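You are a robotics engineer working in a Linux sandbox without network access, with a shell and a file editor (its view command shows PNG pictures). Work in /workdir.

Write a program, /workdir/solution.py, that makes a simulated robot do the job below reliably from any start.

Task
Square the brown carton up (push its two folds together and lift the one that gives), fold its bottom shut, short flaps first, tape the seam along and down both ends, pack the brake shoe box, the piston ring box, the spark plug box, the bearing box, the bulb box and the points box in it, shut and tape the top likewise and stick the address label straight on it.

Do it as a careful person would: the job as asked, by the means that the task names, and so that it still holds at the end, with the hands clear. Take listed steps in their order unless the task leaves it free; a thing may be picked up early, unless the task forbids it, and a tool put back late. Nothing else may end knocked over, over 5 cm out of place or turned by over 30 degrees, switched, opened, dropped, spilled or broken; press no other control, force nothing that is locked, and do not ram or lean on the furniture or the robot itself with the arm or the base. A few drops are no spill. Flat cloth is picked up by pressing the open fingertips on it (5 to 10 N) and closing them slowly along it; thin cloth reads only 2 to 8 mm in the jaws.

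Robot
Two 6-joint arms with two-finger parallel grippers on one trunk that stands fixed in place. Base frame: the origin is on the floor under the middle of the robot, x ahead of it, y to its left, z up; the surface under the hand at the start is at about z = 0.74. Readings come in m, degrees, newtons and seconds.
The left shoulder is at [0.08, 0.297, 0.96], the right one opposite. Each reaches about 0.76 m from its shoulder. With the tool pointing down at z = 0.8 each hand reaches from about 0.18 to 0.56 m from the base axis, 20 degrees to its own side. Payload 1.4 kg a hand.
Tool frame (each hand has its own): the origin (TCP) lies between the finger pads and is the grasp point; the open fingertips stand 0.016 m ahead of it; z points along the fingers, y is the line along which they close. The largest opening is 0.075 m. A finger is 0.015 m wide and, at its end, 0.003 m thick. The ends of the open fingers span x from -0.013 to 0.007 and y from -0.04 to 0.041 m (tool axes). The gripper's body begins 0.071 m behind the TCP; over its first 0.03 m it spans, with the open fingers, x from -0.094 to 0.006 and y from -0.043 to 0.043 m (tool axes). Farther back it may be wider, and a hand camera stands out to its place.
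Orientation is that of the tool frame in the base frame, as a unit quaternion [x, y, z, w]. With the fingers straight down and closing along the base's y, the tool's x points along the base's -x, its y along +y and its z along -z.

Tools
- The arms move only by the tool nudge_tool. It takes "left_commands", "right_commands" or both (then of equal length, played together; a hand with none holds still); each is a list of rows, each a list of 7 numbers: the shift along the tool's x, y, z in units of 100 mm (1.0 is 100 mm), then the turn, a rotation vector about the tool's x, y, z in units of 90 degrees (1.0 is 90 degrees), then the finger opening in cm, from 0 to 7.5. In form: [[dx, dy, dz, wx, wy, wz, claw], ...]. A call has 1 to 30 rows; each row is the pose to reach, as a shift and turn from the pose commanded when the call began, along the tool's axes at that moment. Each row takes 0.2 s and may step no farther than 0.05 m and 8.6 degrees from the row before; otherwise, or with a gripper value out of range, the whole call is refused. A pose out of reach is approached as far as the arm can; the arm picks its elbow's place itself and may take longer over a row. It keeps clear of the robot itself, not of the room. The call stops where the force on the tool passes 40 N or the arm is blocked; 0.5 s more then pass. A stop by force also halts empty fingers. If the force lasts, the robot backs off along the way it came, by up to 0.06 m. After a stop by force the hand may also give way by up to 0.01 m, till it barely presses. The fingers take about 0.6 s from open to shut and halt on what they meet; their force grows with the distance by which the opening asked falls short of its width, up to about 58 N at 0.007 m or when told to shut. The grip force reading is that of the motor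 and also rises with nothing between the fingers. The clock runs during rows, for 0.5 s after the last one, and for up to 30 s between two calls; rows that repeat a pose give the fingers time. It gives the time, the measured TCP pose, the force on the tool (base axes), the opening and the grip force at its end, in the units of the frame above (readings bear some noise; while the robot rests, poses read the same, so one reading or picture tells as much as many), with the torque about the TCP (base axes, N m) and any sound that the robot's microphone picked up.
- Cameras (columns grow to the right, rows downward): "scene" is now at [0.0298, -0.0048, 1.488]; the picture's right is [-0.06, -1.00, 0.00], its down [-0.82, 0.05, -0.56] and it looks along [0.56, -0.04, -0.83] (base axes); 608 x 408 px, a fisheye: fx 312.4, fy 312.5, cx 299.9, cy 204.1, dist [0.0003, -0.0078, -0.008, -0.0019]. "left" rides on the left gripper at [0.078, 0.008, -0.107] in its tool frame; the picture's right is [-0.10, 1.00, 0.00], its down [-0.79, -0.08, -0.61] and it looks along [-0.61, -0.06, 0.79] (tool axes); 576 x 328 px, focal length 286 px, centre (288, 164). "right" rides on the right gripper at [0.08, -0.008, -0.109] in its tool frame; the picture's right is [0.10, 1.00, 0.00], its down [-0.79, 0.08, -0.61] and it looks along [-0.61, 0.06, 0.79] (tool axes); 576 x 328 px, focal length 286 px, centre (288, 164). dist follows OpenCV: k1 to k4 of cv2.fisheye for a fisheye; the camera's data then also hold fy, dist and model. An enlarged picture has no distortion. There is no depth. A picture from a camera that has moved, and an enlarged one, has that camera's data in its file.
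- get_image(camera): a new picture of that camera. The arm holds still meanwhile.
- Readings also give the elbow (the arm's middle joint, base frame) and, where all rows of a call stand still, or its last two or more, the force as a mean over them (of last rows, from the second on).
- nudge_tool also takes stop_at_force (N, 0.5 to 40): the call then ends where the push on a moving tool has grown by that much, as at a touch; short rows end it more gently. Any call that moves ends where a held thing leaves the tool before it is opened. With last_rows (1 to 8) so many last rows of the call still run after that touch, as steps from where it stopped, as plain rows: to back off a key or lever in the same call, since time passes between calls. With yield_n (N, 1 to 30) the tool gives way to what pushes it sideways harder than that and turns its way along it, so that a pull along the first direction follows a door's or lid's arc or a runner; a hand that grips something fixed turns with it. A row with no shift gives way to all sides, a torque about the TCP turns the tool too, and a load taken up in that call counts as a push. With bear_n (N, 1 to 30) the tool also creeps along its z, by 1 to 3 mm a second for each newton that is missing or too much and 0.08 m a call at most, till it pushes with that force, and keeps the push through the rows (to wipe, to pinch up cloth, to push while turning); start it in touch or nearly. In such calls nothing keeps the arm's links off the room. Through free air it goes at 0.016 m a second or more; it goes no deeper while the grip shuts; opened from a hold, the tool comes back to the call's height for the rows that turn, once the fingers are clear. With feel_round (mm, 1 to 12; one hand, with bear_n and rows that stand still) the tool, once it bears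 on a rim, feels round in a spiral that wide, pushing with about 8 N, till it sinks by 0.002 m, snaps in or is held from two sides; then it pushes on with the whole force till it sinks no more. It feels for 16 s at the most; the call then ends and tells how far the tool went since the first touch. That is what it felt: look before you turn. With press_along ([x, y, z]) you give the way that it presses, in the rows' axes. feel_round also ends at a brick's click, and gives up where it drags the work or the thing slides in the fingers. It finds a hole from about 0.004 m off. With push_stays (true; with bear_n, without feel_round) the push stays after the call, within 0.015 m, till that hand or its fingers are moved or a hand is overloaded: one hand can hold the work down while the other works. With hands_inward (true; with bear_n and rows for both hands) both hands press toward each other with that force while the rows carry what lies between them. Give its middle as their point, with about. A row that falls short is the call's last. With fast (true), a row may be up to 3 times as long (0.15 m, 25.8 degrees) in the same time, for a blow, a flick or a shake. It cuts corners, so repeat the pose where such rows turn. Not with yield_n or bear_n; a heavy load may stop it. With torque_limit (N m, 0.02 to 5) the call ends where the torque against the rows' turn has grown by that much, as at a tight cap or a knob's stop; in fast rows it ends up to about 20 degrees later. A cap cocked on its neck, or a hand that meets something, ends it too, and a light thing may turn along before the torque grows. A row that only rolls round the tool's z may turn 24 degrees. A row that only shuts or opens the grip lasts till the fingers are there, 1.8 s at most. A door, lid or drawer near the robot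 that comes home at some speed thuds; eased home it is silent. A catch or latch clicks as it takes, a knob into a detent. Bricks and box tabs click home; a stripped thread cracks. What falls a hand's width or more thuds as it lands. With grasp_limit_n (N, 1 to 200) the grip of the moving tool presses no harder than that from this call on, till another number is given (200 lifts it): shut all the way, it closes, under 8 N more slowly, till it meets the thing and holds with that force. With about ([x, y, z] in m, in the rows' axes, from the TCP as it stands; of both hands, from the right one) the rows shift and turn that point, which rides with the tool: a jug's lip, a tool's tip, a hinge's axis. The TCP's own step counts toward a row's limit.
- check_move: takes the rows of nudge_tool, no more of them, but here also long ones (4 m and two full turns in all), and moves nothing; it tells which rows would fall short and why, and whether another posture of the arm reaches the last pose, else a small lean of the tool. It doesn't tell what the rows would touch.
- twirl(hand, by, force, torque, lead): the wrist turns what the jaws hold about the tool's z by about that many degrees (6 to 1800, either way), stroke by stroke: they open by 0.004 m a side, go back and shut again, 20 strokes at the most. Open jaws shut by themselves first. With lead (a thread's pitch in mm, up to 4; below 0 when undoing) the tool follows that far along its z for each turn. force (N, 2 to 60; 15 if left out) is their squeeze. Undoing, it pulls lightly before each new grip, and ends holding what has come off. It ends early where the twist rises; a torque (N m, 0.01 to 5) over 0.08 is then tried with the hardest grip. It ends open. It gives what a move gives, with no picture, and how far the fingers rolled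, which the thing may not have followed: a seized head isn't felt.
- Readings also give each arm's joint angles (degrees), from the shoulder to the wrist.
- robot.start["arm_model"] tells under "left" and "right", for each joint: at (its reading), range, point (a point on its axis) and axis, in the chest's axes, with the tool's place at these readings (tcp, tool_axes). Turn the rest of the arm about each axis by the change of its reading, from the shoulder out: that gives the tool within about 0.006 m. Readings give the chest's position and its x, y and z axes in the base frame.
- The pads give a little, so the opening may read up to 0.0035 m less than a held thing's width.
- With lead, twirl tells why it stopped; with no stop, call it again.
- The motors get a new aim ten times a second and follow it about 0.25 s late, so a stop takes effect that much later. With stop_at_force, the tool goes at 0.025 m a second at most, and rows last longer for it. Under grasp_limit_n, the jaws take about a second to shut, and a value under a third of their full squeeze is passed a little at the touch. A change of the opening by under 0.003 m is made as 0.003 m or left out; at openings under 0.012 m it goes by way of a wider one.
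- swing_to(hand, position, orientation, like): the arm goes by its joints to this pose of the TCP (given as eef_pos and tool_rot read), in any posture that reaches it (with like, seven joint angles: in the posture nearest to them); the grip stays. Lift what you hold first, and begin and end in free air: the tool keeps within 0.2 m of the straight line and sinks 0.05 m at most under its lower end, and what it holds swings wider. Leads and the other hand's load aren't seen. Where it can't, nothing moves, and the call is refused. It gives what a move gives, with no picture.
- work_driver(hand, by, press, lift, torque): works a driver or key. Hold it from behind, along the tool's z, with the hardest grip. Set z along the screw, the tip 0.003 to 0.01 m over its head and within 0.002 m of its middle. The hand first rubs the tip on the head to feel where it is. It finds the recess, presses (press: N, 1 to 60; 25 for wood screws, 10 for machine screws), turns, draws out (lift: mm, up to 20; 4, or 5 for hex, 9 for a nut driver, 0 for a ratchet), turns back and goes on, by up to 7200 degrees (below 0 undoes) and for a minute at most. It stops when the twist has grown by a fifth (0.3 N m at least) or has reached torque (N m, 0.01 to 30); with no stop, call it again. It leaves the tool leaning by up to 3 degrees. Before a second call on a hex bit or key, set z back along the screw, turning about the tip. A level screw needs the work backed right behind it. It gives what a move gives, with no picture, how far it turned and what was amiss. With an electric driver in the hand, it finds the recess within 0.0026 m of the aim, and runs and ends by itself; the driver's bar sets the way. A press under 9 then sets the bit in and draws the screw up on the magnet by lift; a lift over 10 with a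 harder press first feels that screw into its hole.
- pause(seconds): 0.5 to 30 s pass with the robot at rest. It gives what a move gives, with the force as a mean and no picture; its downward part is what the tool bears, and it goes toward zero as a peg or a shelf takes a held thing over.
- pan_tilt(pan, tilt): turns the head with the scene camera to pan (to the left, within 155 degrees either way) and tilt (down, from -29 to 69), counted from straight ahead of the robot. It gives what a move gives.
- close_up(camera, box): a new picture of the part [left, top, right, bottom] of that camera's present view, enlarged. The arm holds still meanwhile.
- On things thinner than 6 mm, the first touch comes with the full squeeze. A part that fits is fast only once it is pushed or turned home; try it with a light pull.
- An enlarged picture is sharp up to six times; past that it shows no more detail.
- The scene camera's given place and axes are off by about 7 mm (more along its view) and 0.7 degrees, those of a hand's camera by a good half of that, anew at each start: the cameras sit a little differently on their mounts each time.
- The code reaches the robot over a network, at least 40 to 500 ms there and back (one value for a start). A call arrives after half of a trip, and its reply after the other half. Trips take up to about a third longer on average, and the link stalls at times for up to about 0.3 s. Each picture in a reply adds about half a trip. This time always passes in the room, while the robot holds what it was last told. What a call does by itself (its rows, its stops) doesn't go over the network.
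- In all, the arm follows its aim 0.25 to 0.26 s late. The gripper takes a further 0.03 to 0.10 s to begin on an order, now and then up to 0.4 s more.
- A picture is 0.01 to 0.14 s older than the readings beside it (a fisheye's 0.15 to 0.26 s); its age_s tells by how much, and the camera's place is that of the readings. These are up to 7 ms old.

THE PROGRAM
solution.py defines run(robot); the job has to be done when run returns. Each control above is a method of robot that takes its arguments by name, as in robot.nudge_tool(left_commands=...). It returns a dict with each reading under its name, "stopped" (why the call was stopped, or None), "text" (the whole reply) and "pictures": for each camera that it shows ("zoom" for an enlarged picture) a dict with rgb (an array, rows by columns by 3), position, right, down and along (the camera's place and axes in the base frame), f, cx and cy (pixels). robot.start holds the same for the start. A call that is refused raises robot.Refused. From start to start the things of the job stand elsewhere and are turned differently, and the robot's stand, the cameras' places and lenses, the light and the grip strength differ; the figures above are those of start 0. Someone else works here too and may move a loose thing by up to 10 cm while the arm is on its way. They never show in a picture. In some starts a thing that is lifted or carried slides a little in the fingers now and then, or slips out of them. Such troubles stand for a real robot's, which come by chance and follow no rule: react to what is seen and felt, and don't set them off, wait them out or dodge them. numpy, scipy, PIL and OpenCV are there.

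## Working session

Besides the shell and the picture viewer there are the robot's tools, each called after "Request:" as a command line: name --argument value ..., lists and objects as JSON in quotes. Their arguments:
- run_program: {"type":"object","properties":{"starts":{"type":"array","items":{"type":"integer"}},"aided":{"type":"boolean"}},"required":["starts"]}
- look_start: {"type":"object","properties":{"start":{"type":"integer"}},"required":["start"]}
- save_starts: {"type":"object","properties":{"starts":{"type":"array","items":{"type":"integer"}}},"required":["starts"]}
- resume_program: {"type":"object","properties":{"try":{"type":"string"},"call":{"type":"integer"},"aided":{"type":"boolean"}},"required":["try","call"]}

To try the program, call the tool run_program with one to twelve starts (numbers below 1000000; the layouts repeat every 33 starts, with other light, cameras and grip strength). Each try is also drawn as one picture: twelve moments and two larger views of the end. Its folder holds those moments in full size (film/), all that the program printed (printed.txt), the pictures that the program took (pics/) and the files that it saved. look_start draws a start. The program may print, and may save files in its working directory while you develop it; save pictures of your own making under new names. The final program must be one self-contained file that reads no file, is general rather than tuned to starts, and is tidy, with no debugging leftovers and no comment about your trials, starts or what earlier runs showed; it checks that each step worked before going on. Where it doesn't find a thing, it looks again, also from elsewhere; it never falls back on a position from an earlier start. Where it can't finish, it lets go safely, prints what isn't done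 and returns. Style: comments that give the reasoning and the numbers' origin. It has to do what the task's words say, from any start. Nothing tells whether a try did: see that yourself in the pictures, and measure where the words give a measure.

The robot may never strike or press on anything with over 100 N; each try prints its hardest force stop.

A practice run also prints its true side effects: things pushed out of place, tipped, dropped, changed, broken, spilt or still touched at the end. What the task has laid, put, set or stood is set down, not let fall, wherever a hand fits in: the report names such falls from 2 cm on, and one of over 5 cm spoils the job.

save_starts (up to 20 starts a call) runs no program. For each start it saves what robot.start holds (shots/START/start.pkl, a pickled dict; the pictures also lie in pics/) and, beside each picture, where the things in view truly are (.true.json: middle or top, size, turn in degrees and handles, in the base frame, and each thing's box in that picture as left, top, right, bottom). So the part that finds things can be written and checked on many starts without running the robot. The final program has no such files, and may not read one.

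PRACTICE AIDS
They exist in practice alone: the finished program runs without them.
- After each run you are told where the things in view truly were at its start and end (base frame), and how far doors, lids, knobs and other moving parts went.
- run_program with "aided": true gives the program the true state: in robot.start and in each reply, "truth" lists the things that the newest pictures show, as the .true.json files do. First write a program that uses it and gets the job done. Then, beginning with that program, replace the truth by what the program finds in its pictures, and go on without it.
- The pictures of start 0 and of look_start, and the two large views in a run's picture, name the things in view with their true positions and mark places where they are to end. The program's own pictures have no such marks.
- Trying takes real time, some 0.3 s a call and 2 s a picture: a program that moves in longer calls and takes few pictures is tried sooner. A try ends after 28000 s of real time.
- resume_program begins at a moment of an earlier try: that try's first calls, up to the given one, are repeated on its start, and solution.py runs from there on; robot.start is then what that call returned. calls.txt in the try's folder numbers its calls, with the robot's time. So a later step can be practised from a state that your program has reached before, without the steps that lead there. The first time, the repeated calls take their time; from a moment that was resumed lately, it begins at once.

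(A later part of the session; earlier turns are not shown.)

```bash
cd /workdir/dev; grep -n "def short_flaps" -A60 h1.py | head -120
```

```text
36:def short_flaps(B,C,R0,top,a0=-25):
37-    def arc(A,F=0,**k): B.go(**{h:[sf_pose(C,R0,top,s,a,F) for a in A] for h,s in HS},**k)
38-    for h,s in HS: B.joint(h,*sf_pose(C,R0,top,s,a0))
39-    arc(np.linspace(a0+10,154,10),3.5,v=.02); B.read(B.r.pause(seconds=4)); B.pic('scene'); tr(B,'deep'); B.st()
40-    arc(np.linspace(150,45,6),v=.02); tr(B,'back')
41-    B.go(**{h:(B.a[h].cp+R0[:,1]*s*.06+Z*.04,) for h,s in HS})
42-def lf_R(s,a):
43-    k=np.clip(a/88,0,1); return ypr(*(lerp((-76,52,-117),(-75,49,-92),k) if s>0 else lerp((83,44,124),(86,47,86),k)))
44-HN={1:'left',-1:'right'}
45-def press(s,P,R,F=V(0,0,0),g=0): return pushed(HN[s],tip(P,R),R,F)+(g,)
46-def fold_long(B,C,R0,top,s,first):
47-    d=R0[:,0]*s; back=C-d*.08+Z*(top-.012); Rb=lf_R(-s,0)
48-    def pt(a,r): return flap_pt(C,R0,top,X*s,.076,a,r)
49-    A={HN[s]:press(s,pt(0,.058)+d*.03,lf_R(s,0)),HN[-s]:press(-s,back-d*.03,Rb)}
50-    if first:
51-        for h in A: B.joint(h,*A[h])
52-    B.go(**A)
53-    P=[];Q=[]
54-    for a,r,F in ((0,.058,0),(8,.058,7),(20,.06,8),(35,.062,7),(50,.058,6),(70,.054,6),(90,.05,6)):
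55-        n=Z*cs(a)[1]+d*cs(a)[0]; dn=Z*F*.3*cs(a)[0]
56-        P.append(press(s,pt(a,r),lf_R(s,a),-n*F-dn)); Q.append(press(-s,back,Rb,d*F*cs(a)[0]))
57-    B.go(**{HN[s]:P,HN[-s]:Q},v=.008,hold=15); B.pic('scene'); tr(B,'held')
58-    B.go(**{HN[s]:[press(s,pt(a,.055),lf_R(s,a)) for a in (70,45,20)]+[press(s,pt(0,.058)+d*.03,lf_R(s,0))],HN[-s]:[press(-s,back-d*.03,Rb)]*4},v=.02); tr(B,'free')
59-def hold1(C,R0,top,up=0,F=0,a=.07):
60-    R=R0@ypr(-90,42,0); return pushed('left',tip(C+R0[:,1]*a+Z*(top+.003+up),R),R,-Z*F)+(7.5,)
61-def jaw_fold(B,C,R0,top):
62-    trim={h:0. for h,s in HS}
63-    def nominal(s,gam,out,hh):
64-        d=R0[:,0]*s
65-        R,w=jaw_R(d,gam,*((34,-5,-1) if s>0 else (15,1,1)))
66-        return tip(C+d*(.076+.003+out)+Z*(top+hh)+w*.039,R),R
67-    def pose(s,gam,out,hh,F=0):
68-        p,R=nominal(s,gam,out,hh); p1,R1=pushed(HN[s],p,R,-R0[:,0]*s*F)
69-        p1[2]=p[2]+.3*(p1[2]-p[2])+trim[HN[s]]
70-        return p1,R1,7.5
71-    def both(L,**k):
72-        B.go(**{h:[pose(s,*x) for x in L] for h,s in HS},**k)
73-        for h,s in HS:
74-            e=B.a[h].p-nominal(s,*L[-1][:3])[0]
75-            trim[h]-=.7*e[2]
76-    for h,s in HS: B.joint(h,*pose(s,38,.075,0))
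77-    both([(38,.052,-.004)])
78-    both([(38,.04,-.004,4)],v=.008)
79-    both([(38,.02,-.004,7)],v=.008)
80-    both([(38,0,-.004,10)],v=.008,hold=2)
81-    both([(52,0,-.015,7)],v=.008,w=3)
82-    both([(62,0,-.015,6)],v=.008,w=3,hold=12); B.pic('scene'); tr(B,'turned')
83-    both([(52,0,-.015,0),(40,.01,0),(38,.075,.02)],v=.015,w=4)
84-def flatten_long(B,C,R0,top):
85-    def pose(s,a,out=0,F=0):
86-        n=Z*cs(a)[1]+R0[:,0]*s*cs(a)[0]; R=lf_R(s,a)
87-        return pushed(HN[s],tip(flap_pt(C,R0,top,X*s,.076,a,.05)+out,R),R,-n*F)+(0,)
88-    for h,s in HS: B.joint(h,*pose(s,15,R0[:,0]*s*.03))
89-    B.go(**{h:[pose(s,a,F=np.interp(a,[20,50,90],[0,4,7])) for a in np.linspace(20,90,7)] for h,s in HS},v=.012,hold=18); B.pic('scene'); tr(B,'held'); B.st()
90-    B.go(**{h:[pose(s,a) for a in (80,60,40)]+[pose(s,40,R0[:,0]*s*.07+Z*.03)] for h,s in HS},v=.02)
91-def take_gun(B):
92-    B.joint('left',V(.25,.45,.98),DOWN,7.5)
93-    B.joint('right',V(.2,-.42,1.0),DOWN,6)
94-    z=zoom_at(B,'scene',V(.47,-.33,.77),.45)
95-    hd,yaw,hub=find_gun(z,V(.47,-.33)); print(hd,yaw,hub)
96-    G=rot(Z,yaw); R=G@gripR(0,0); p=hd+G[:,0]*.04
```

```bash
cd /workdir/dev; sed -n 1,36p h1.py; cd ../src; cat a_base.py b_arm.py
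```

```text
HS=(('left',1),('right',-1))
def lerp(a,b,t): return np.array(a,float)+(np.array(b,float)-a)*t
def turn_short(B,C,y0,C1,y1,top):
    def pose(s,t,half,F=0,up=0):
        R0=rot(Z,y0+(y1-y0)*t); R=rot(Z,(y0+(y1-y0)*t)*.5)@rot(Y,-25)@rot(X,-s*50)@DOWN@rot(Z,s*-20); h='left' if s>0 else 'right'
        return pushed(h,tip(lerp(C,C1,t)+R0[:,1]*s*half+Z*(top-.035+up),R),R,-R0[:,1]*s*F)+(0,)
    B.go(**{h:[pose(s,0,.16,up=.04),pose(s,0,.13)] for h,s in HS})
    B.go(**{h:[pose(s,0,.113),pose(s,0,.113,3),pose(s,.5,.113,3),pose(s,1,.113,3),pose(s,1,.113,3),pose(s,1,.135)] for h,s in HS},v=.008,w=3)
    B.go(**{h:pose(s,1,.17,up=.08) for h,s in HS})
def turn_long(B,C,y0,C1,y1,top):
    def pose(s,t,half,up=0):
        y=y0+(y1-y0)*t; R0=rot(Z,y); k=(y-20)/48
        R=ypr(*(lerp((-89,61,-100),(-90,45,-97),k) if s>0 else lerp((0,45,45),(45,42,56),k)))
        return tip(lerp(C,C1,t)+R0@V(half,.08,0)*s+Z*(top-.03+up),R),R,0
    def pre(s):
        p,R,g=pose(s,0,.105,.06); return p+rot(Z,y0)[:,1]*s*.08,R,g
    for h,s in HS: B.joint(h,*pre(s))
    B.go(**{h:pose(s,0,.105) for h,s in HS})
    B.go(**{h:[pose(s,t,.078) for t in np.linspace(0,1,5)] for h,s in HS},v=.008,w=3,hold=2)
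    B.go(**{h:[pose(s,1,.11),pose(s,1,.125,.07)] for h,s in HS})
def long_flaps(B,C,R0,top):
    def pose(s,a,out=0,F=0):
        k=np.clip(a/88,0,1); R=ypr(*(lerp((-76,52,-117),(-75,49,-92),k) if s>0 else lerp((83,44,124),(86,47,86),k)))
        n=Z*cs(a)[1]+R0[:,0]*s*cs(a)[0]; return pushed('left' if s>0 else 'right',tip(flap_pt(C,R0,top,X*s,.076,a,.05)+out,R),R,-n*F)+(0,)
    for h,s in HS: B.joint(h,*pose(s,0,R0[:,0]*s*.05))
    B.go(**{h:[pose(s,a,F=np.interp(a,[-10,20,90],[0,3,5])) for a in np.linspace(-10,90,9)] for h,s in HS},v=.012,hold=18); B.pic('scene'); tr(B,'held'); B.st()
    B.go(**{h:[pose(s,a) for a in (80,50,20)]+[pose(s,20,R0[:,0]*s*.05+Z*.04)] for h,s in HS},v=.02); B.pic('scene'); tr(B,'free')
def state(B):
    B.pic('scene'); T=B.truth['brown carton']; y=T['yaw']+90; R0=rot(Z,y); tr(B)
    return V(*T['centre'][:2],0)+R0[:,0]*.0765,y,R0
def sf_pose(C,R0,top,s,a,F=0,r=.054):
    h='left' if s>0 else 'right'; g=np.interp(a,[0,60,100,150],[55,38,18,2]); b=np.interp(a,[0,100],[25,14] if s<0 else [-10,8])
    R=R0@rot(Y,-b)@rot(X,-s*g)@DOWN
    d=R0[:,1]*s; n=Z*cs(a)[1]+d*cs(a)[0]
    return pushed(h,tip(flap_pt(C,R0,top-.004,Y*s,.111,a,r)-R0[:,0]*.022,R),R,-n*F)+(0,)
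def short_flaps(B,C,R0,top,a0=-25):
"""Set up a flat carton, tape its bottom, pack six boxes, tape its top and label it.

The head camera finds every thing by fitting a model of it to an enlarged picture. Every step is
looked at afterwards and done again if it did not take. The arms are soft, so a force is applied
by aiming past the contact by what the joints give under that force.
Units: metres, degrees, newtons. Positions are in the base frame unless a comment says otherwise.
"""
from dataclasses import dataclass, field, replace
from functools import lru_cache
from itertools import product

import cv2
import numpy as np
from scipy.optimize import least_squares
from scipy.spatial.distance import cdist
from scipy.spatial.transform import Rotation

# --------------------------------------------------------------------------------------- geometry

X, Y, Z = np.eye(3)
FLAT = np.array([1.0, 1.0, 0.0])  # multiplying by this drops the height
DOWN = np.diag([-1.0, 1.0, -1.0])  # tool pointing down, jaws closing along y, camera at the back
TABLE = 0.74


class Trouble(Exception):
    """A step went wrong in a way that calls for a new look and another attempt."""


def vec(*parts):
    return np.array(parts, float)


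def norm(v):
    return np.linalg.norm(v, axis=-1)


def unit(v):
    return v / np.linalg.norm(v, axis=-1, keepdims=True)


def lerp(a, b, t):
    return np.asarray(a, float) * (1 - t) + np.asarray(b, float) * t


def cos(deg):
    return np.cos(np.radians(deg))


def sin(deg):
    return np.sin(np.radians(deg))


def heading(deg):
    return vec(cos(deg), sin(deg), 0)


def bearing(v):
    return np.degrees(np.arctan2(v[..., 1], v[..., 0]))


def wrap(deg, period=360):
    return (deg + period / 2) % period - period / 2


def rot(axis, deg):
    """Rotation matrix about an axis; an array of angles gives a stack of them."""
    x, y, z = unit(axis)
    k = np.array([[0, -z, y], [z, 0, -x], [-y, x, 0]])
    a = np.radians(np.asarray(deg, float))[..., None, None]
    return np.eye(3) + np.sin(a) * k + (1 - np.cos(a)) * (k @ k)


def turn_between(a, b):
    """Rotation vector in degrees, in the axes of a, that turns a into b."""
    return Rotation.from_matrix(a.T @ b).as_rotvec(degrees=True)


def turned(rotvec):
    return Rotation.from_rotvec(rotvec, degrees=True).as_matrix()


def frame(z, y):
    """Axes with the given z, and y as near to the given one as it can be."""
    z = unit(z)
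    x = unit(np.cross(y, z))
    return np.column_stack([x, np.cross(z, x), z])


def tilted(towards, tilt, roll):
    """Tool axes: tilted from straight down towards a bearing, then rolled about the fingers."""
    return rot(Z, towards) @ rot(Y, -tilt) @ DOWN @ rot(Z, roll)


@dataclass
class Block:
    """A cuboid. Spheres, here and below, are arrays whose last axis is x, y, z, radius."""

    centre: np.ndarray
    axes: np.ndarray
    half: np.ndarray

    def gap(self, spheres):
        d = np.abs((spheres[..., :3] - self.centre) @ self.axes) - self.half
        return norm(np.maximum(d, 0)) + np.minimum(d.max(-1), 0) - spheres[..., 3]

    def corners(self):
        return self.centre + grid(*[(-1, 1)] * 3).T * self.half @ self.axes.T

    def blocks(self):
        return [self]

    def parts(self):
        return [self.corners()]

    def points(self, counts=(5, 3, 2)):
        """A lattice of points that fills it, as spheres without a radius."""
        lattice = grid(*(np.linspace(-1, 1, n) for n in counts)).T
        return np.c_[self.centre + lattice * self.half @ self.axes.T, np.zeros(len(lattice))]


def placed(spheres, origin, axes):
    """Spheres given in a frame, in the frame around it."""
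    return np.c_[origin + spheres[:, :3] @ axes.T, spheres[:, 3]]


def grid(*values):
    """All combinations of the given values: one array for each argument."""
    return np.array(list(product(*values)), float).T


# ------------------------------------------------------------------------------------------- arms

# Joint ranges and link lengths are those of robot.start["arm_model"], less 2 degrees at each stop.
# The elbow (third joint) is straight at 13.8 degrees; bent to 24, it costs only 2 mm of reach.
JOINT_LOW = vec(-146, -86, 24, -86, 4, -116)
JOINT_HIGH = vec(171, 116, 173, 86, 176, 116)
UPPER_ARM, FOREARM, FOREARM_KINK, WRIST_LINK = 0.264, 0.25224, 13.761, 0.074
TIP_AHEAD = 0.016  # the fingertips stand this far ahead of the TCP
TIP_TO_WRIST = vec(-0.044, 0, -0.1823)  # in tool axes
STIFFNESS = vec(80, 80, 80, 10, 10, 10)  # N m per radian: how the joints give under a steady push
WIDE = 0.075  # largest opening
TOOL_DOWN = vec(0, 25, 105, 50, 90, 0)  # a posture in the middle of the work


def slack(q):
    """Degrees left to the nearest joint stop; negative if a posture can't be taken."""
    return np.minimum(q - JOINT_LOW, JOINT_HIGH - q).min(-1)


@lru_cache
def hand_spheres(opening, camera_side):
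    """The gripper in tool axes about the fingertips: wedge fingers, body, wrist, camera stalk."""
    spheres = []
    for z, back, thick in ((0, -0.006, 0.003), (-0.012, -0.015, 0.004), (-0.024, -0.025, 0.006),
                           (-0.036, -0.035, 0.01), (-0.049, -0.048, 0.014), (-0.061, -0.07, 0.019),
                           (-0.072, -0.094, 0.023)):
        spheres += [(x, side * (opening / 2 + thick), z, 0)
                    for x in np.linspace(back, 0.006, 3) for side in (-1, 1)]
    for x, side in product((-0.094, -0.044, 0.006), (-1, 0, 1)):
        spheres += [(x, side * max(0.043, opening / 2 + 0.026), -0.082, 0),
                    (x, side * 0.043, -0.111, 0)]
    spheres += [(-0.044, 0, z, 0.03) for z in (-0.096, -0.126, -0.151)]
    spheres += [(0.086, 0.008 * camera_side, -0.138, 0.0135),
                (0.05, 0, -0.14, 0.007), (0.02, 0, -0.14, 0.007)]
    return np.array(spheres)


@dataclass
class Goal:
    """Where the fingertips are wanted, the opening (None keeps it), and the force to exert."""

    tip: np.ndarray
    axes: np.ndarray
    jaws: float = None
    push: np.ndarray = field(default_factory=lambda: np.zeros(3))

    def moved(self, by, **changes):
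        return replace(self, tip=self.tip + by, **changes)


@dataclass
class Load:
    """What a hand holds, in tool axes about the fingertips."""

    name: str
    thing: object
    source: object = None  # the thing as it lay before, in the base frame
    width: float = 0.0  # between the jaws
    weight: float = 0.0
    contact: np.ndarray = field(default_factory=lambda: np.zeros(3))  # where a push acts


class Arm:
    """Kinematics and state of one arm. Poses are those of the point between the fingertips."""

    def __init__(self, name):
        self.name = name
        self.side = 1 if name == "left" else -1
        self.base = vec(0.06, 0.3 * self.side, 0.96)
        self.flange = np.array([[1, 0, 0], [0, 0, -self.side], [0, self.side, 0]], float)
        self.trim = np.zeros(3)  # added to every aim, against friction and sag
        self.offsets, self.shift = np.zeros(6), np.zeros(3)  # true minus read: joints, base
        self.load = None
        self.tip = self.axes = self.joints = self.opening = None  # readings
        self.aim = self.sent = None  # the goal last asked for, and the pose sent for it

    def calibrate(self, offsets, shift):
        """Take joint offsets into account. The readings are nearly right with the tool pointing
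        down, so the base is shifted to make up for the offsets there, and then by shift more."""
        self.offsets, self.shift = offsets, np.zeros(3)
        self.shift = shift + self.chain(TOOL_DOWN, raw=True)[0] - self.chain(TOOL_DOWN)[0]

    def read(self, reply):
        axes = Rotation.from_quat(reply[self.name + "_tool_rot"]).as_matrix()
        tip = reply[self.name + "_eef_pos"] + axes[:, 2] * TIP_AHEAD
        self.joints = self.inverse(tip + self.shift, axes) + self.offsets
        self.tip, self.axes = self.chain(self.joints)[:2]
        self.opening = reply[self.name + "_opening"]

    def resync(self):
        """After a stop of either arm the robot takes the measured pose for the commanded one."""
        jaws = self.aim.jaws if self.aim else self.opening
        self.aim = Goal(self.tip, self.axes, jaws)
        self.sent = Goal(*self.chain(self.joints, raw=True)[:2], jaws)
        self.trim = np.zeros(3)

    def with_jaws(self, goal):
        return replace(goal, jaws=self.aim.jaws) if goal.jaws is None else goal

    def chain(self, q, raw=False):
        """For joint readings (one set or a stack): tip, tool axes, joint points and joint axes.
        With raw, as the robot itself reckons them."""
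        base = self.base if raw else self.base + self.shift
        q = np.moveaxis(q if raw else q + self.offsets, -1, 0)
        swivel = rot(Z, -self.side * q[0])
        up, across = swivel[..., 2], swivel[..., 1]
        upper, fore, link = (swivel @ rot(Y, a) for a in
                             (q[1], q[1] + q[2] - FOREARM_KINK, q[1] + q[2] + q[3]))
        shoulder = base + 0.02 * swivel[..., 0]
        elbow = shoulder + UPPER_ARM * upper[..., 2]
        cuff = elbow + FOREARM * fore[..., 2]
        wrist = cuff + WRIST_LINK * link[..., 2]
        axes = link @ rot(X, -self.side * q[4]) @ self.flange @ rot(Z, -self.side * q[5])
        points = [base + 0 * wrist, shoulder, elbow, cuff, wrist, wrist]
        hinges = [-self.side * up, across, across, across, -self.side * link[..., 0],
                  -self.side * axes[..., 2]]
        return wrist - axes @ TIP_TO_WRIST, axes, np.stack(points, -2), np.stack(hinges, -2)

    def inverse(self, tip, axes):
        """Joint readings for a pose or a stack. Out of reach, the elbow comes out below its range."""
        reach = tip + axes @ TIP_TO_WRIST - self.base - self.shift
        swivel = bearing(reach)
        local = rot(Z, -swivel) @ axes
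        pitch = np.degrees(np.arctan2(local[..., 0, 2], local[..., 2, 2]))
        out = norm(reach[..., :2]) - 0.02 - WRIST_LINK * sin(pitch)
        up = reach[..., 2] - WRIST_LINK * cos(pitch)
        bend = (out**2 + up**2 - UPPER_ARM**2 - FOREARM**2) / (2 * UPPER_ARM * FOREARM)
        elbow = np.degrees(np.arccos(np.clip(bend, -1, 1)))
        lift = np.degrees(np.arctan2(out, up)
                          - np.arctan2(FOREARM * sin(elbow), UPPER_ARM + FOREARM * cos(elbow)))
        elbow = elbow + FOREARM_KINK - 170 * np.maximum(0, bend - 1)
        wrist = np.degrees(np.arccos(np.clip(-self.side * local[..., 1, 2], -1, 1)))
        roll = bearing((rot(Y, -pitch) @ local)[..., 0, :])
        return np.stack([-self.side * swivel, lift, elbow, wrap(pitch - lift - elbow), wrist,
                         self.side * roll], -1) - self.offsets

    def solve(self, tip, axes):
        """Joint angles within range. If need be the tool leans, so that the tip stays on target."""
        q = self.inverse(tip, axes)
        start = np.clip(q, JOINT_LOW, JOINT_HIGH)
        if np.array_equal(q, start):
            return q

        def miss(joints):
            there, held, _, _ = self.chain(joints)
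            return np.r_[(there - tip) * 1e4, turn_between(axes, held)]  # 1 mm counts as 10 degrees

        return least_squares(miss, start, bounds=(JOINT_LOW - 1e-6, JOINT_HIGH + 1e-6), xtol=1e-4).x

    def command(self, goal):
        """The pose to send, so that the soft joints end up at the goal and exert its push."""
        q = self.solve(goal.tip + self.trim, goal.axes)
        tip, axes, points, hinges = self.chain(q)
        forces = [(tip, goal.push)]
        if self.load:
            forces = [(tip + axes @ self.load.contact, goal.push),
                      (tip + axes @ self.load.thing.centre, Z * self.load.weight)]
        torque = sum((hinges * np.cross(at - points, force)).sum(1) for at, force in forces)
        q = np.clip(q + np.degrees(torque / STIFFNESS), JOINT_LOW, JOINT_HIGH)
        return Goal(*self.chain(q, raw=True)[:2], goal.jaws)

    def spheres(self, q, opening=None):
        """The hand, its load and then, as the last 13, the links, for one or more postures."""
        tip, axes, points, hinges = self.chain(q)
        hand = hand_spheres(self.aim.jaws if opening is None else opening, self.side)
        if self.load:
            hand = np.vstack([hand, self.load.thing.points()])
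        _, shoulder, elbow, cuff, wrist, _ = np.moveaxis(points, -2, 0)
        links = [wrist, wrist + hinges[..., 4, :] * self.side * 0.05, cuff]
        links += [lerp(a, b, t) for a, b in ((cuff, elbow), (elbow, shoulder))
                  for t in (0.2, 0.4, 0.6, 0.8, 1)]
        centres = np.concatenate([tip[..., None, :] + hand[:, :3] @ np.swapaxes(axes, -1, -2),
                                  np.stack(links, -2)], -2)
        radii = np.r_[hand[:, 3], 0.035, 0.035, [0.046] * 6, [0.05] * 5]
        return np.concatenate([centres, centres[..., :1] * 0 + radii[:, None]], -1)

    def contact(self, pose=None):
        """The working point (the fingertips, or that of a held tool) in a pose or as read."""
        pose = pose or self
        return pose.tip + pose.axes @ self.load.contact if self.load else pose.tip

    def holding(self, place):
        """The goal that brings what is held to a place."""
        axes = place.axes @ self.load.thing.axes.T
        return Goal(place.centre - axes @ self.load.thing.centre, axes, 0)

    def holds(self):
        """The pads give, so the opening reads up to 3.5 mm less than the width."""
        return -0.007 < self.opening - self.load.width < 0.004

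    def correct(self, along=np.eye(3), gain=0.7):
        """Trim away the present position error along those directions in which nothing touches."""
        error = self.contact(self.aim) - self.contact()
        for direction in along:
            self.trim = self.trim + gain * direction * np.clip(error @ direction, -0.012, 0.012)
        self.trim = np.clip(self.trim, -0.02, 0.02)
        return max(abs(error @ direction) for direction in along)


class Rig:
    """Both arms: straight moves in contact, and planned moves through free air."""

    def __init__(self, robot):
        self.robot = robot
        self.left, self.right = self.arms = Arm("left"), Arm("right")
        self.heard = []
        self.adrift = False
        self.random = np.random.default_rng(0)
        self.read(robot.start)
        for arm in self.arms:
            arm.resync()

    def read(self, reply):
        if "left_eef_pos" in reply:
            for arm in self.arms:
                arm.read(reply)
        for line in reply["text"].splitlines():
            if line.startswith("heard:"):
                self.heard += line[6:].replace(",", " ").split()
        return reply

    def pause(self, seconds):
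        self.read(self.robot.pause(seconds=seconds))

    def anchor(self, arm):
        """Rows are relative, and a stop leaves their origin some mm in doubt. This move is not."""
        pose = arm.sent
        self.read(self.robot.swing_to(
            hand=arm.name, position=(pose.tip - TIP_AHEAD * pose.axes[:, 2]).tolist(),
            orientation=Rotation.from_matrix(pose.axes).as_quat().tolist()))

    def send(self, poses, **options):
        """Play lists of poses {arm: [Goal]} together, split into the rows and calls allowed."""
        rows = {arm: [arm.sent] for arm in poses}
        for k in range(len(next(iter(poses.values())))):
            legs = {arm: (rows[arm][-1], poses[arm][k]) for arm in poses}
            count = max(steps(*leg, 0.035, 7.5) for leg in legs.values())
            for arm, leg in legs.items():
                rows[arm] += [blend(*leg, (i + 1) / count) for i in range(count)]
        for first in range(1, len(next(iter(rows.values()))), 30):
            commands = {arm.name + "_commands": [row(arm.sent, p) for p in path[first:first + 30]]
                        for arm, path in rows.items()}
            reply = self.read(self.robot.nudge_tool(**commands, **options))
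            for arm, path in rows.items():
                arm.sent = path[first:first + 30][-1]
            if reply["stopped"] or "out of reach" in reply["text"]:
                for arm in self.arms:
                    arm.resync()
                self.adrift = True
                raise Trouble(reply["stopped"] or "a pose was out of reach")

    def move(self, paths, step=0.02, turn=6, hold=0, **options):
        """Straight lines through {arm: goal or list of goals}; step and turn are per 0.2 s row."""
        paths = {arm: path if isinstance(path, list) else [path] for arm, path in paths.items()}
        poses = {arm: [] for arm in paths}
        for goals in zip(*paths.values()):
            goals = [arm.with_jaws(goal) for arm, goal in zip(paths, goals)]
            count = max(steps(arm.aim, goal, step, turn) for arm, goal in zip(paths, goals))
            for arm, goal in zip(paths, goals):
                poses[arm] += [arm.command(blend(arm.aim, goal, (i + 1) / count))
                               for i in range(count)]
                arm.aim = goal
        self.send({arm: path + path[-1:] * hold for arm, path in poses.items()}, **options)

    def settle(self, *arms, within=0.0015):
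        """Trim the arms onto their aims; they have to be in free air."""
        for _ in range(4):
            if max(arm.correct() for arm in arms) < within:
                break
            self.move({arm: arm.aim for arm in arms}, hold=1)

    def grip(self, arm, opening, force=200):
        self.move({arm: replace(arm.aim, jaws=opening)}, hold=4, grasp_limit_n=force)

    def other(self, arm):
        return self.right if arm is self.left else self.left

    def clearance(self, arm, q, things, opening=None):
        """Least distance of the arm to the table, the things, the other arm and its own stand."""
        body = arm.spheres(q, opening)
        hand = body[..., :-13, :]
        gaps = [body[..., 2] - body[..., 3] - TABLE] + [thing.gap(body) for thing in things]
        gaps.append(norm(hand[..., :2]) - hand[..., 3] - 0.09)  # the head's mast
        gaps.append(norm(hand[..., :2] - arm.base[:2]) - hand[..., 3] - 0.075)  # own shoulder
        gaps.append(apart(body, self.other(arm).spheres(self.other(arm).joints)[::2]))
        return np.min([gap.min(-1) for gap in gaps], 0)

    def route(self, arm, start, end, things, opening):
        """Postures from start to end that keep 2 cm off everything, or less near the two ends."""
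        ends = np.array([start, end])
        tips, gaps = arm.chain(ends)[0], self.clearance(arm, ends, things, opening)

        def free(a, b):
            q = np.linspace(a, b, int(abs(b - a).max() / 2.5) + 2)
            needed = (gaps - 0.003 + 0.2 * cdist(arm.chain(q)[0], tips)).min(1)
            return (self.clearance(arm, q, things, opening) >= np.minimum(needed, 0.02)).all()

        if free(start, end):
            return [start, end]
        # Grow a random tree from either end, each node kept as the path that leads to it.
        trees = [[[start]], [[end]]]
        for k in range(2000):
            own, other = trees[k % 2], trees[1 - k % 2]
            path = own[self.random.integers(len(own))]
            q = np.clip(path[-1] + self.random.normal(0, 1, 6) * vec(9, 9, 9, 12, 12, 15),
                        JOINT_LOW, JOINT_HIGH)
            if not free(path[-1], q):
                continue
            own.append(path + [q])
            nearest = min(other, key=lambda p: norm(p[-1] - q))
            if free(q, nearest[-1]):
                path = (own[-1] + nearest[::-1])[::-1 if k % 2 else 1]
                short, i = [start], 0
                while i < len(path) - 1:
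                    i = next(j for j in range(len(path) - 1, i, -1)
                             if j == i + 1 or free(path[i], path[j]))
                    short.append(path[i])
                return short
        raise Trouble(f"no free way for the {arm.name} arm")

    def way(self, arm, goal, things):
        """One posture a row on the way to a goal, no part of the hand faster than 0.14 m/s."""
        start, end = arm.solve(arm.aim.tip, arm.aim.axes), arm.solve(goal.tip, goal.axes)
        route = self.route(arm, start, end, things, max(goal.jaws, arm.aim.jaws))
        postures = []
        for a, b in zip(route, route[1:]):
            swept = norm(np.diff(arm.spheres(np.linspace(a, b, 5))[..., :3], axis=0)).sum(0).max()
            count = int(max(swept / 0.028, abs(b - a).max() / 7)) + 1
            postures += list(np.linspace(a, b, count + 1)[1:])
        return postures

    def travel(self, goals, things):
        """Go to {arm: goal} through free air; both at once unless they would come near each other."""
        goals = {arm: arm.with_jaws(goal) for arm, goal in goals.items()}
        ways = {arm: self.way(arm, goal, things) for arm, goal in goals.items()}
        count = max(map(len, ways.values())) + 1
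        ways = {arm: way + way[-1:] * (count - len(way)) for arm, way in ways.items()}
        if len(ways) == 2:
            bodies = zip(*(arm.spheres(np.array(way)) for arm, way in ways.items()))
            if min(apart(a, b).min() for a, b in bodies) < 0.02:
                for arm, goal in goals.items():
                    self.travel({arm: goal}, things)
                return
        for arm, goal in goals.items():
            arm.aim, arm.trim = goal, np.zeros(3)
        self.send({arm: [arm.command(Goal(*arm.chain(q)[:2], arm.aim.jaws)) for q in way]
                   for arm, way in ways.items()})


def apart(spheres, others):
    """Distances between two arms, less 0.012 for the parts that the spheres leave out."""
    distances = cdist(spheres[..., :3].reshape(-1, 3), others[:, :3]) - others[:, 3]
    return distances.min(1).reshape(spheres.shape[:-1]) - spheres[..., 3] - 0.012


def steps(a, b, step, turn):
    """How many rows it takes from one goal to the next; a force builds up by 3 N a row."""
    return int(max(norm(b.tip - a.tip) / step, norm(turn_between(a.axes, b.axes)) / turn,
                   norm(b.push - a.push) / 3) - 1e-6) + 1


def blend(a, b, t):
    return Goal(lerp(a.tip, b.tip, t), a.axes @ turned(turn_between(a.axes, b.axes) * t), b.jaws,
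                lerp(a.push, b.push, t))


def row(origin, pose):
    """A pose as a row of nudge_tool: the TCP's shift in 0.1 m, the turn in 90 degrees, cm."""
    shift = pose.tip - origin.tip - (pose.axes[:, 2] - origin.axes[:, 2]) * TIP_AHEAD
    return [*(shift @ origin.axes * 10).tolist(),
            *(turn_between(origin.axes, pose.axes) / 90).tolist(),
            float(np.clip(pose.jaws, 0, WIDE) * 100)]
```

```bash
cd /workdir/src; cat f_bench.py d_things.py
```

```text
# ------------------------------------------------------------------------------------------ bench

# High and to the sides, where the arms hide nothing on the table.
REST = {"left": vec(-15, 0, 80, 45, 90, 0), "right": vec(0, 0, 80, 45, 90, 0)}
# Whatever lies about on the table unnoticed stays below this layer.
CLUTTER = Block(vec(0.6, 0, TABLE), np.eye(3), vec(0.42, 1, 0.035))


class Bench:
    """The robot at the table, and what it knows of the things on it."""

    def __init__(self, robot):
        self.rig = Rig(robot)
        self.left, self.right = self.arms = self.rig.arms
        self.eyes = Eyes(self.rig)
        self.fixtures = [wall_at(-0.385)]  # until the wall is seen: just beyond the right shoulder
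        self.items = {}  # the gun and the boxes by name, while they lie on the table
        self.carton = self.label = self.feeder = None
        self.spot = self.gun_home = None

    def loose(self, *without):
        return [thing for thing in (self.carton, self.feeder, *self.items.values())
                if thing and not any(thing is other for other in without)]

    def things(self, *without):
        return self.fixtures + [block for thing in self.loose(*without) for block in thing.blocks()]

    def boxes(self):
        return [name for name in BOXES if name in self.items]

    def go(self, goals):
        self.rig.travel(goals, self.things() + [CLUTTER])

    def rest(self, *arms):
        self.go({arm: Goal(*arm.chain(REST[arm.name])[:2]) for arm in arms or self.arms})

    def ease(self, arm, tips, axes, things, opening):
        """How easy poses are to take: 1 with 8 degrees left in each joint and 6 mm of room."""
        q = arm.inverse(tips, axes)
        ease = slack(q) / 8
        if (ok := ease > 0).any():
            ease[ok] = np.minimum(ease[ok], self.rig.clearance(arm, q[ok], things, opening) / 0.006)
        return ease

    def ease_from_above(self, arm, tips, axes, things, opening):
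        return np.minimum(*(self.ease(arm, tips + up * Z, axes, things, opening) for up in (0, 0.06)))

    def see_carton(self, *guesses):
        others = [part for thing in self.items.values() for part in thing.parts()]
        self.carton = self.eyes.seek("the carton", self.eyes.carton, guesses or [self.carton], others)
        return self.carton

    def glance(self, name):
        """The gun or a box near where it was, or None."""
        if name == GUN:
            return self.eyes.gun(self.items[GUN].origin)
        return name in self.items and self.eyes.box(name, self.items[name], self.carton)

    def see(self, name):
        def find():
            return self.glance(name) or name != GUN and self.eyes.boxes([name], self.carton).get(name)

        self.items[name] = self.eyes.seek("the " + name, find)
        return self.items[name]

    def approach(self, goals):
        """Bring the hands next to the carton, and make sure that it is still there."""
        before = self.carton
        self.go(goals)
        self.rig.settle(*goals)
        if shifted(before, self.see_carton()):
            raise Trouble("the carton has moved")
        self.carton = before  # the view without the arms in it was the better one

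    def descend(self, arm, name, goal):
        """Bring a hand down to the gun or a box, having made sure that it is still there."""
        rig, before = self.rig, self.items[name]
        period = 360 if name == GUN else 90
        self.go({arm: goal.moved(0.07 * Z)})
        seen = self.glance(name)
        if not seen or shifted(before, seen, 0.009, 10, period):  # or else the hand hides it
            self.rest(arm)
            if shifted(before, self.see(name), 0.004, 5, period):
                raise Trouble(f"the {name} has moved")
            self.go({arm: goal.moved(0.07 * Z)})
        rig.move({arm: goal.moved(0.035 * Z)}, step=0.015)
        rig.settle(arm)
        rig.move({arm: goal}, step=0.008, hold=1)
        arm.correct()
        rig.move({arm: goal}, hold=1)

    def lift(self, arm, load, force):
        """Shut the jaws on a thing and lift it."""
        jaws = arm.aim.jaws
        self.rig.grip(arm, 0, force)
        arm.load = load
        if not arm.holds():
            self.let_go(arm, jaws)
            raise Trouble(f"the {load.name} is not in the hand")
        del self.items[load.name]
        self.rig.move({arm: arm.aim.moved(0.075 * Z)}, step=0.012)
        self.check_hold(arm)

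    def check_hold(self, arm):
        if not arm.holds():
            load, arm.load = arm.load, None
            self.items[load.name] = load.source  # the search for it starts there
            raise Trouble(f"the {load.name} has slipped out of the hand")

    def let_go(self, arm, opening):
        self.rig.grip(arm, opening)
        arm.load = None

    def put_down(self, arm, place):
        rig, load, goal = self.rig, arm.load, arm.holding(place)
        self.go({arm: goal.moved(0.07 * Z)})
        self.check_hold(arm)
        rig.move({arm: goal.moved(0.025 * Z)}, step=0.015)
        rig.settle(arm)
        rig.move({arm: goal.moved(0.002 * Z)}, step=0.006, hold=1)
        arm.load = replace(load, weight=0)  # the hand sinks until the table bears the thing
        rig.move({arm: goal.moved(-0.002 * Z)}, hold=1)
        self.let_go(arm, min(WIDE, load.width + 0.026))
        self.items[load.name] = place
        rig.move({arm: arm.aim.moved(0.08 * Z)})

    def back_off(self):
        """Stop pushing, draw the hands away, put back what they hold, and go to rest."""
        for arm in self.arms:
            arm.trim = np.zeros(3)
        self.rig.move({arm: Goal(arm.tip, arm.axes) for arm in self.arms})
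        for arm, _ in product(self.arms, range(6)):
            if self.rig.clearance(arm, arm.joints, self.things()) < 0.015:
                away = 0.02 * (Z - arm.axes[:, 2])
                self.rig.move({arm: arm.aim.moved(away)}, step=0.01)
        for arm in sorted(self.arms, key=lambda arm: bool(arm.load)):
            if arm.load and arm.load.source:
                self.put_down(arm, arm.load.source)
            self.rest(arm)
            if self.rig.adrift:
                self.rig.anchor(arm)
        self.rig.adrift = False

    def attempt(self, action, *args, tries=4):
        """Do action(bench, *args); after trouble, back off and begin it anew."""
        troubled = False
        for left in reversed(range(tries)):
            try:
                if troubled:
                    self.back_off()
                return action(self, *args)
            except (Trouble, self.rig.robot.Refused) as trouble:
                if not left:
                    raise Trouble(trouble) from trouble
                print(f"{trouble}; trying again")
                troubled = True


def survey(bench):
    """Find everything. Where to look first follows from the table's near edge and its right end."""
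    eyes = bench.eyes
    eyes.seek("the carton", eyes.balance)
    eyes.seek("the instruction card", eyes.room)
    corner = vec(eyes.edge, eyes.wall, 0)
    bench.see_carton(bench.carton or Tube(corner + vec(0.15, 0.58, 0), 0, 0))
    bench.label = eyes.seek("the label", eyes.label, corner + vec(0.33, 0.1, 0), LABEL_HEIGHT, 0.5)
    bench.feeder = feeder_of(bench.label)
    bench.items = eyes.boxes(BOXES, bench.carton)
    bench.items[GUN] = eyes.seek("the tape gun", eyes.gun, corner + vec(0.22, 0.22, Gun.HEIGHT))
    for name in BOXES.keys() - bench.items.keys():
        bench.see(name)
    bench.fixtures = [wall_at(eyes.wall), eyes.card, *eyes.clutter(bench.loose())]
    # Both arms work best at x = 0.41 straight ahead; the carton has to stay on the table as it
    # is turned there, and clear of the gun.
    bench.spot = vec(np.clip(0.41, eyes.edge + 0.105, eyes.edge + 0.19),
                     max(0.03, beside_gun(bench) + 0.16), 0)


def beside_gun(bench):
    return max(block.corners()[:, 1].max() for block in bench.items[GUN].blocks())


def touch_table(bench, arm, axes):
    """Set the shut fingertips on a free part of the table; False if there is none in reach."""
    tips = grid(np.arange(bench.eyes.edge + 0.03, 0.66, 0.02), np.arange(-0.42, 0.43, 0.02),
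                [TABLE + 0.04]).T
    # Judged 4 cm higher, things and all, so that the table itself does not count. Until now the
    # hand's place is in doubt by 1.5 cm.
    things = [Block(thing.centre + 0.04 * Z, thing.axes, thing.half + 0.008) for thing in bench.things()]
    ease = np.minimum(bench.ease(arm, tips, axes, things, 0) / 4,
                      slack(arm.inverse(tips - 0.06 * Z, axes)) / 15)
    best = np.argmax(np.minimum(ease, 1) - 0.5 * norm(tips[:, :2] - (0.42, 0.1 * arm.side)))
    if ease[best] < 0.7:
        return False
    bench.go({arm: Goal(tips[best] + 0.02 * Z, axes, 0)})
    # Aimed 18 mm below the table, the fingers touch it for certain, with about 3 N.
    bench.rig.move({arm: Goal(tips[best] - 0.02 * Z, axes)}, step=0.012)
    bench.rig.move({arm: Goal(tips[best] - 0.058 * Z, axes)}, step=0.005, hold=2)
    return True


def calibrate(bench):
    """Bring the head camera and both arms into agreement with each other and with the table.

    Each hand shows its fingertips to the camera in several postures, and touches the table in
    some. Least squares then gives the camera's mounting error and each arm's joint offsets.
    """
    rig, eyes = bench.rig, bench.eyes
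    sights, touches = [], []

    def show(arm):
        if seen := eyes.fingertip(arm):
            sights.append((arm, arm.joints, *seen))

    for arm in bench.arms:
        side = arm.side
        for towards, tilt, roll in ((-20, 10, 0), (-90, 48, -60), (-10, 36, 0)):
            if touch_table(bench, arm, tilted(towards * side, tilt, roll * side)):
                touches.append((arm, arm.joints))
                show(arm)
                rig.move({arm: arm.aim.moved(0.08 * Z)})
        for along, height, tilt, roll in ((0.1, 0.84, 50, -130), (-0.04, 0.86, 55, -40),
                                          (0.06, 0.98, 55, -100)):
            # On the line from the camera to the carton, the fingers stand out against it.
            behind = bench.carton.at(-0.03, along * side - 0.075, TABLE)
            tip = lerp(behind, eyes.head["position"],
                       (height - TABLE) / (eyes.head["position"][2] - TABLE))
            bench.go({arm: Goal(tip, tilted(-80 * side, tilt, roll * side), 0)})
            show(arm)
        bench.rest(arm)

    def misfit(x):
        """In standard deviations: 1 mm for a measurement, and for the unknowns what the robot's
        description leads one to expect. Only the first wrist joint is off by whole degrees."""
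        eyes.mount = x[:6] * vec(0.005, 0.005, 0.007, 0.45, 0.45, 0.45)
        for arm, p in zip(bench.arms, x[6:].reshape(2, 8)):
            arm.calibrate(np.r_[p[:5] * vec(0.4, 0.4, 0.4, 3, 1), 0], p[5:] * 0.002)
        errors = []
        for arm, q, view, pixel in sights:
            view.remount(eyes.mount)
            tip = arm.chain(q)[0]
            errors += list((view.project(tip) - pixel) / view.scale(tip))
        for arm, q in touches:
            tip, axes, _, _ = arm.chain(q)
            errors.append(tip[2] + (FINGERS @ axes[2]).min() - TABLE)
        return np.r_[np.array(errors) / 0.001, x]

    if min(sum(sight[0] is arm for sight in sights) for arm in bench.arms) < 3:
        raise Trouble("the fingertips were not seen often enough")
    misfit(least_squares(misfit, np.zeros(22), loss="soft_l1", f_scale=2).x)


def get_ready(bench):
    bench.rest()
    survey(bench)
    calibrate(bench)
    survey(bench)


# ----------------------------------------------------------------------------------------- things

# The carton, measured between its fold lines: half its length, half its width, its walls' height
# and its flaps' length. Its own x runs across it and its y along the seam.
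LONG, SHORT, WALL, FLAP = 0.1115, 0.0765, 0.101, 0.075
CARD = 0.004  # thickness: by so much the short flaps are hinged below the long ones
FOLD = 2 * SHORT - CARD  # from crease to crease of a short wall
SIDES = np.array([X, Y, -X, -Y])  # far, left, near, right while the carton's yaw is 0
FAR_SIDE, LEFT_SIDE, NEAR_SIDE, RIGHT_SIDE = range(4)

BOXES = {  # colour; length, width and height
    "brake shoe box": ("blue", vec(0.11, 0.052, 0.036)),
    "bulb box": ("grey", vec(0.07, 0.04, 0.038)),
    "spark plug box": ("yellow", vec(0.09, 0.026, 0.026)),
    "points box": ("orange", vec(0.055, 0.038, 0.024)),
    "bearing box": ("green", vec(0.054, 0.054, 0.022)),
    "piston ring box": ("red", vec(0.056, 0.056, 0.018)),
}
GUN, LABEL = "tape gun", "label"
LABEL_HALF, LABEL_HEIGHT = vec(0.057, 0.038, 0), 0.815  # its x points from the free end inwards


@dataclass
class Tube:
    """The carton lying on a long wall. At a rise of 0 degrees it is flat, at 90 it is square."""

    centre: np.ndarray  # of the wall that it lies on, at z = 0
    yaw: float
    rise: float
    taped: bool = False  # its far end is shut
    scales = (0.006, 0.006, 4, 8)

    @property
    def axes(self):
        return rot(Z, self.yaw)

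    def at(self, across, along, z):
        return self.centre + self.axes @ vec(across, along, z)

    def numbers(self):
        return np.r_[self.centre[:2], self.yaw, self.rise]

    def having(self, p):
        return replace(self, centre=vec(p[0], p[1], 0), yaw=p[2], rise=np.clip(p[3], 0, 150))

    def parts(self):
        layers = ((0, TABLE), (-FOLD * cos(self.rise), TABLE + 2 * CARD + FOLD * sin(self.rise)))
        ends = (-WALL / 2 - FLAP, WALL / 2 + (CARD if self.taped else FLAP))
        return [self.centre + vec(*((x, y + shift, z) for x in ends for y in (-LONG, LONG)
                                    for shift, z in layers)) @ self.axes.T]

    def blocks(self):
        local = self.parts()[0] @ self.axes
        return [Block(self.axes @ local.mean(0), self.axes, np.ptp(local, axis=0) / 2)]


@dataclass
class Carton:
    """The carton standing: inverted, on the edges of its top flaps, or upright on its bottom."""

    centre: np.ndarray  # at z = 0
    yaw: float
    inverted: bool
    flaps: np.ndarray = field(default_factory=lambda: np.zeros(4))  # by side: 0 open, 90 shut
    skew: float = 0.0  # degrees out of square
    scales = (0.006, 0.006, 4, 3, 20, 20, 20, 20)

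    @property
    def axes(self):
        return rot(Z, self.yaw)

    @property
    def top(self):
        """The height of the long flaps' hinges."""
        return TABLE + WALL + (FLAP + 0.001 if self.inverted else 0.002)

    def at(self, across, along, above):
        return self.centre + self.axes @ vec(across, along, self.top + above)

    def numbers(self):
        return np.r_[self.centre[:2], self.yaw, self.skew, self.flaps]

    def having(self, p):
        return replace(self, centre=vec(p[0], p[1], 0), yaw=p[2], skew=p[3],
                       flaps=np.clip(p[4:], -60, 90))

    def flap(self, side, angle):
        """The middle of a flap's hinge, and as axes its outer normal, hinge and way to its edge."""
        out = self.axes @ SIDES[side]
        along = np.cross(Z, out)
        hinge = self.at(*SIDES[side, :2] * (SHORT, LONG), -CARD * (side % 2))
        return hinge, rot(along, -angle) @ np.column_stack([out, along, Z])

    def blocks(self):
        height = (self.top - TABLE) / 2
        blocks = [Block(self.at(0, 0, -height), self.axes, vec(SHORT, LONG, height))]
        for side, angle in enumerate(self.flaps):
            hinge, axes = self.flap(side, angle)
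            half = vec(CARD / 4, (SHORT if side % 2 else LONG) - 0.002, FLAP / 2)
            blocks.append(Block(hinge + axes[:, 2] * FLAP / 2, axes, half))
        return blocks

    def parts(self):
        shear = np.outer(self.axes[:, 0], self.axes[:, 1]) * sin(self.skew)
        corners = [block.corners() for block in self.blocks()]
        return [points + (points - self.centre) @ shear for points in corners]


@dataclass
class Gun:
    """The tape gun. Its x runs from the handle to the roller and its z along the roll's axle."""

    origin: np.ndarray
    axes: np.ndarray
    HEIGHT = TABLE + 0.029  # of the origin while it lies on its side
    WEIGHT, CENTRE = 4.3, vec(0.04, 0, 0)  # from the joint torques while it is held
    ROLL, ROLL_RADIUS = vec(0.036, 0.01, 0), 0.055
    ROLLER, ROLLER_RADIUS = vec(0.1415, -0.05, 0), 0.012
    HANDLE = 0.025  # its width
    GRIP = vec(-0.05, -0.016, 0)  # on the handle, as near the roll as the fingers can go
    SPHERES = vec(*[(x, -0.016, 0, 0.016) for x in np.linspace(-0.14, -0.04, 6)],
                  *[(*(vec(0.036, 0.01, 0) + 0.029 * heading(a)), 0.028) for a in range(0, 360, 45)],
                  *[(0.1415, -0.05, z, 0.012) for z in (-0.016, 0, 0.016)],
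                  *[(0.11, -0.025, z, 0.017) for z in (-0.011, 0.011)])

    @property
    def centre(self):
        return self.at(self.CENTRE)

    def at(self, point):
        return self.origin + self.axes @ point

    def blocks(self):
        return [Block(self.at(centre), self.axes, vec(*half)) for centre, half in (
            ((-0.0875, -0.016, 0), (0.066, 0.0125, 0.012)), (self.ROLL, (0.05, 0.05, 0.027)),
            ((0.12, -0.035, 0), (0.033, 0.028, 0.027)))]

    def parts(self):
        """What shows red or orange: the handle and the roll."""
        rim = self.ROLL + self.ROLL_RADIUS * rot(Z, np.arange(0, 360, 15))[:, :, 0]
        roll = np.vstack([rim + 0.025 * Z, rim - 0.025 * Z])
        return [self.blocks()[0].corners(), self.origin + roll @ self.axes.T]

    def points(self):
        return placed(self.SPHERES, self.origin, self.axes)


def lying(point, yaw, half):
    """A block that lies on the table."""
    return Block(vec(point[0], point[1], TABLE + half[2]), rot(Z, yaw), half)


def yaw_of(thing):
    return bearing(thing.axes[:, 0])


def shifted(before, now, distance=0.012, angle=6, period=180):
    """Whether a thing has left its place by more than two sightings of it differ."""
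    return (norm((now.centre - before.centre)[:2]) > distance
            or abs(wrap(yaw_of(now) - yaw_of(before), period)) > angle)


def wall_at(y):
    return Block(vec(0.5, y - 0.2, 1), np.eye(3), vec(1, 0.2, 1))


def feeder_of(label):
    """The feeder under the label: 0.12 square, with the label's near end overhanging by 0.024."""
    return lying(label.centre + 0.026 * label.axes[:, 0], yaw_of(label), vec(0.059, 0.06, 0.0375))
```

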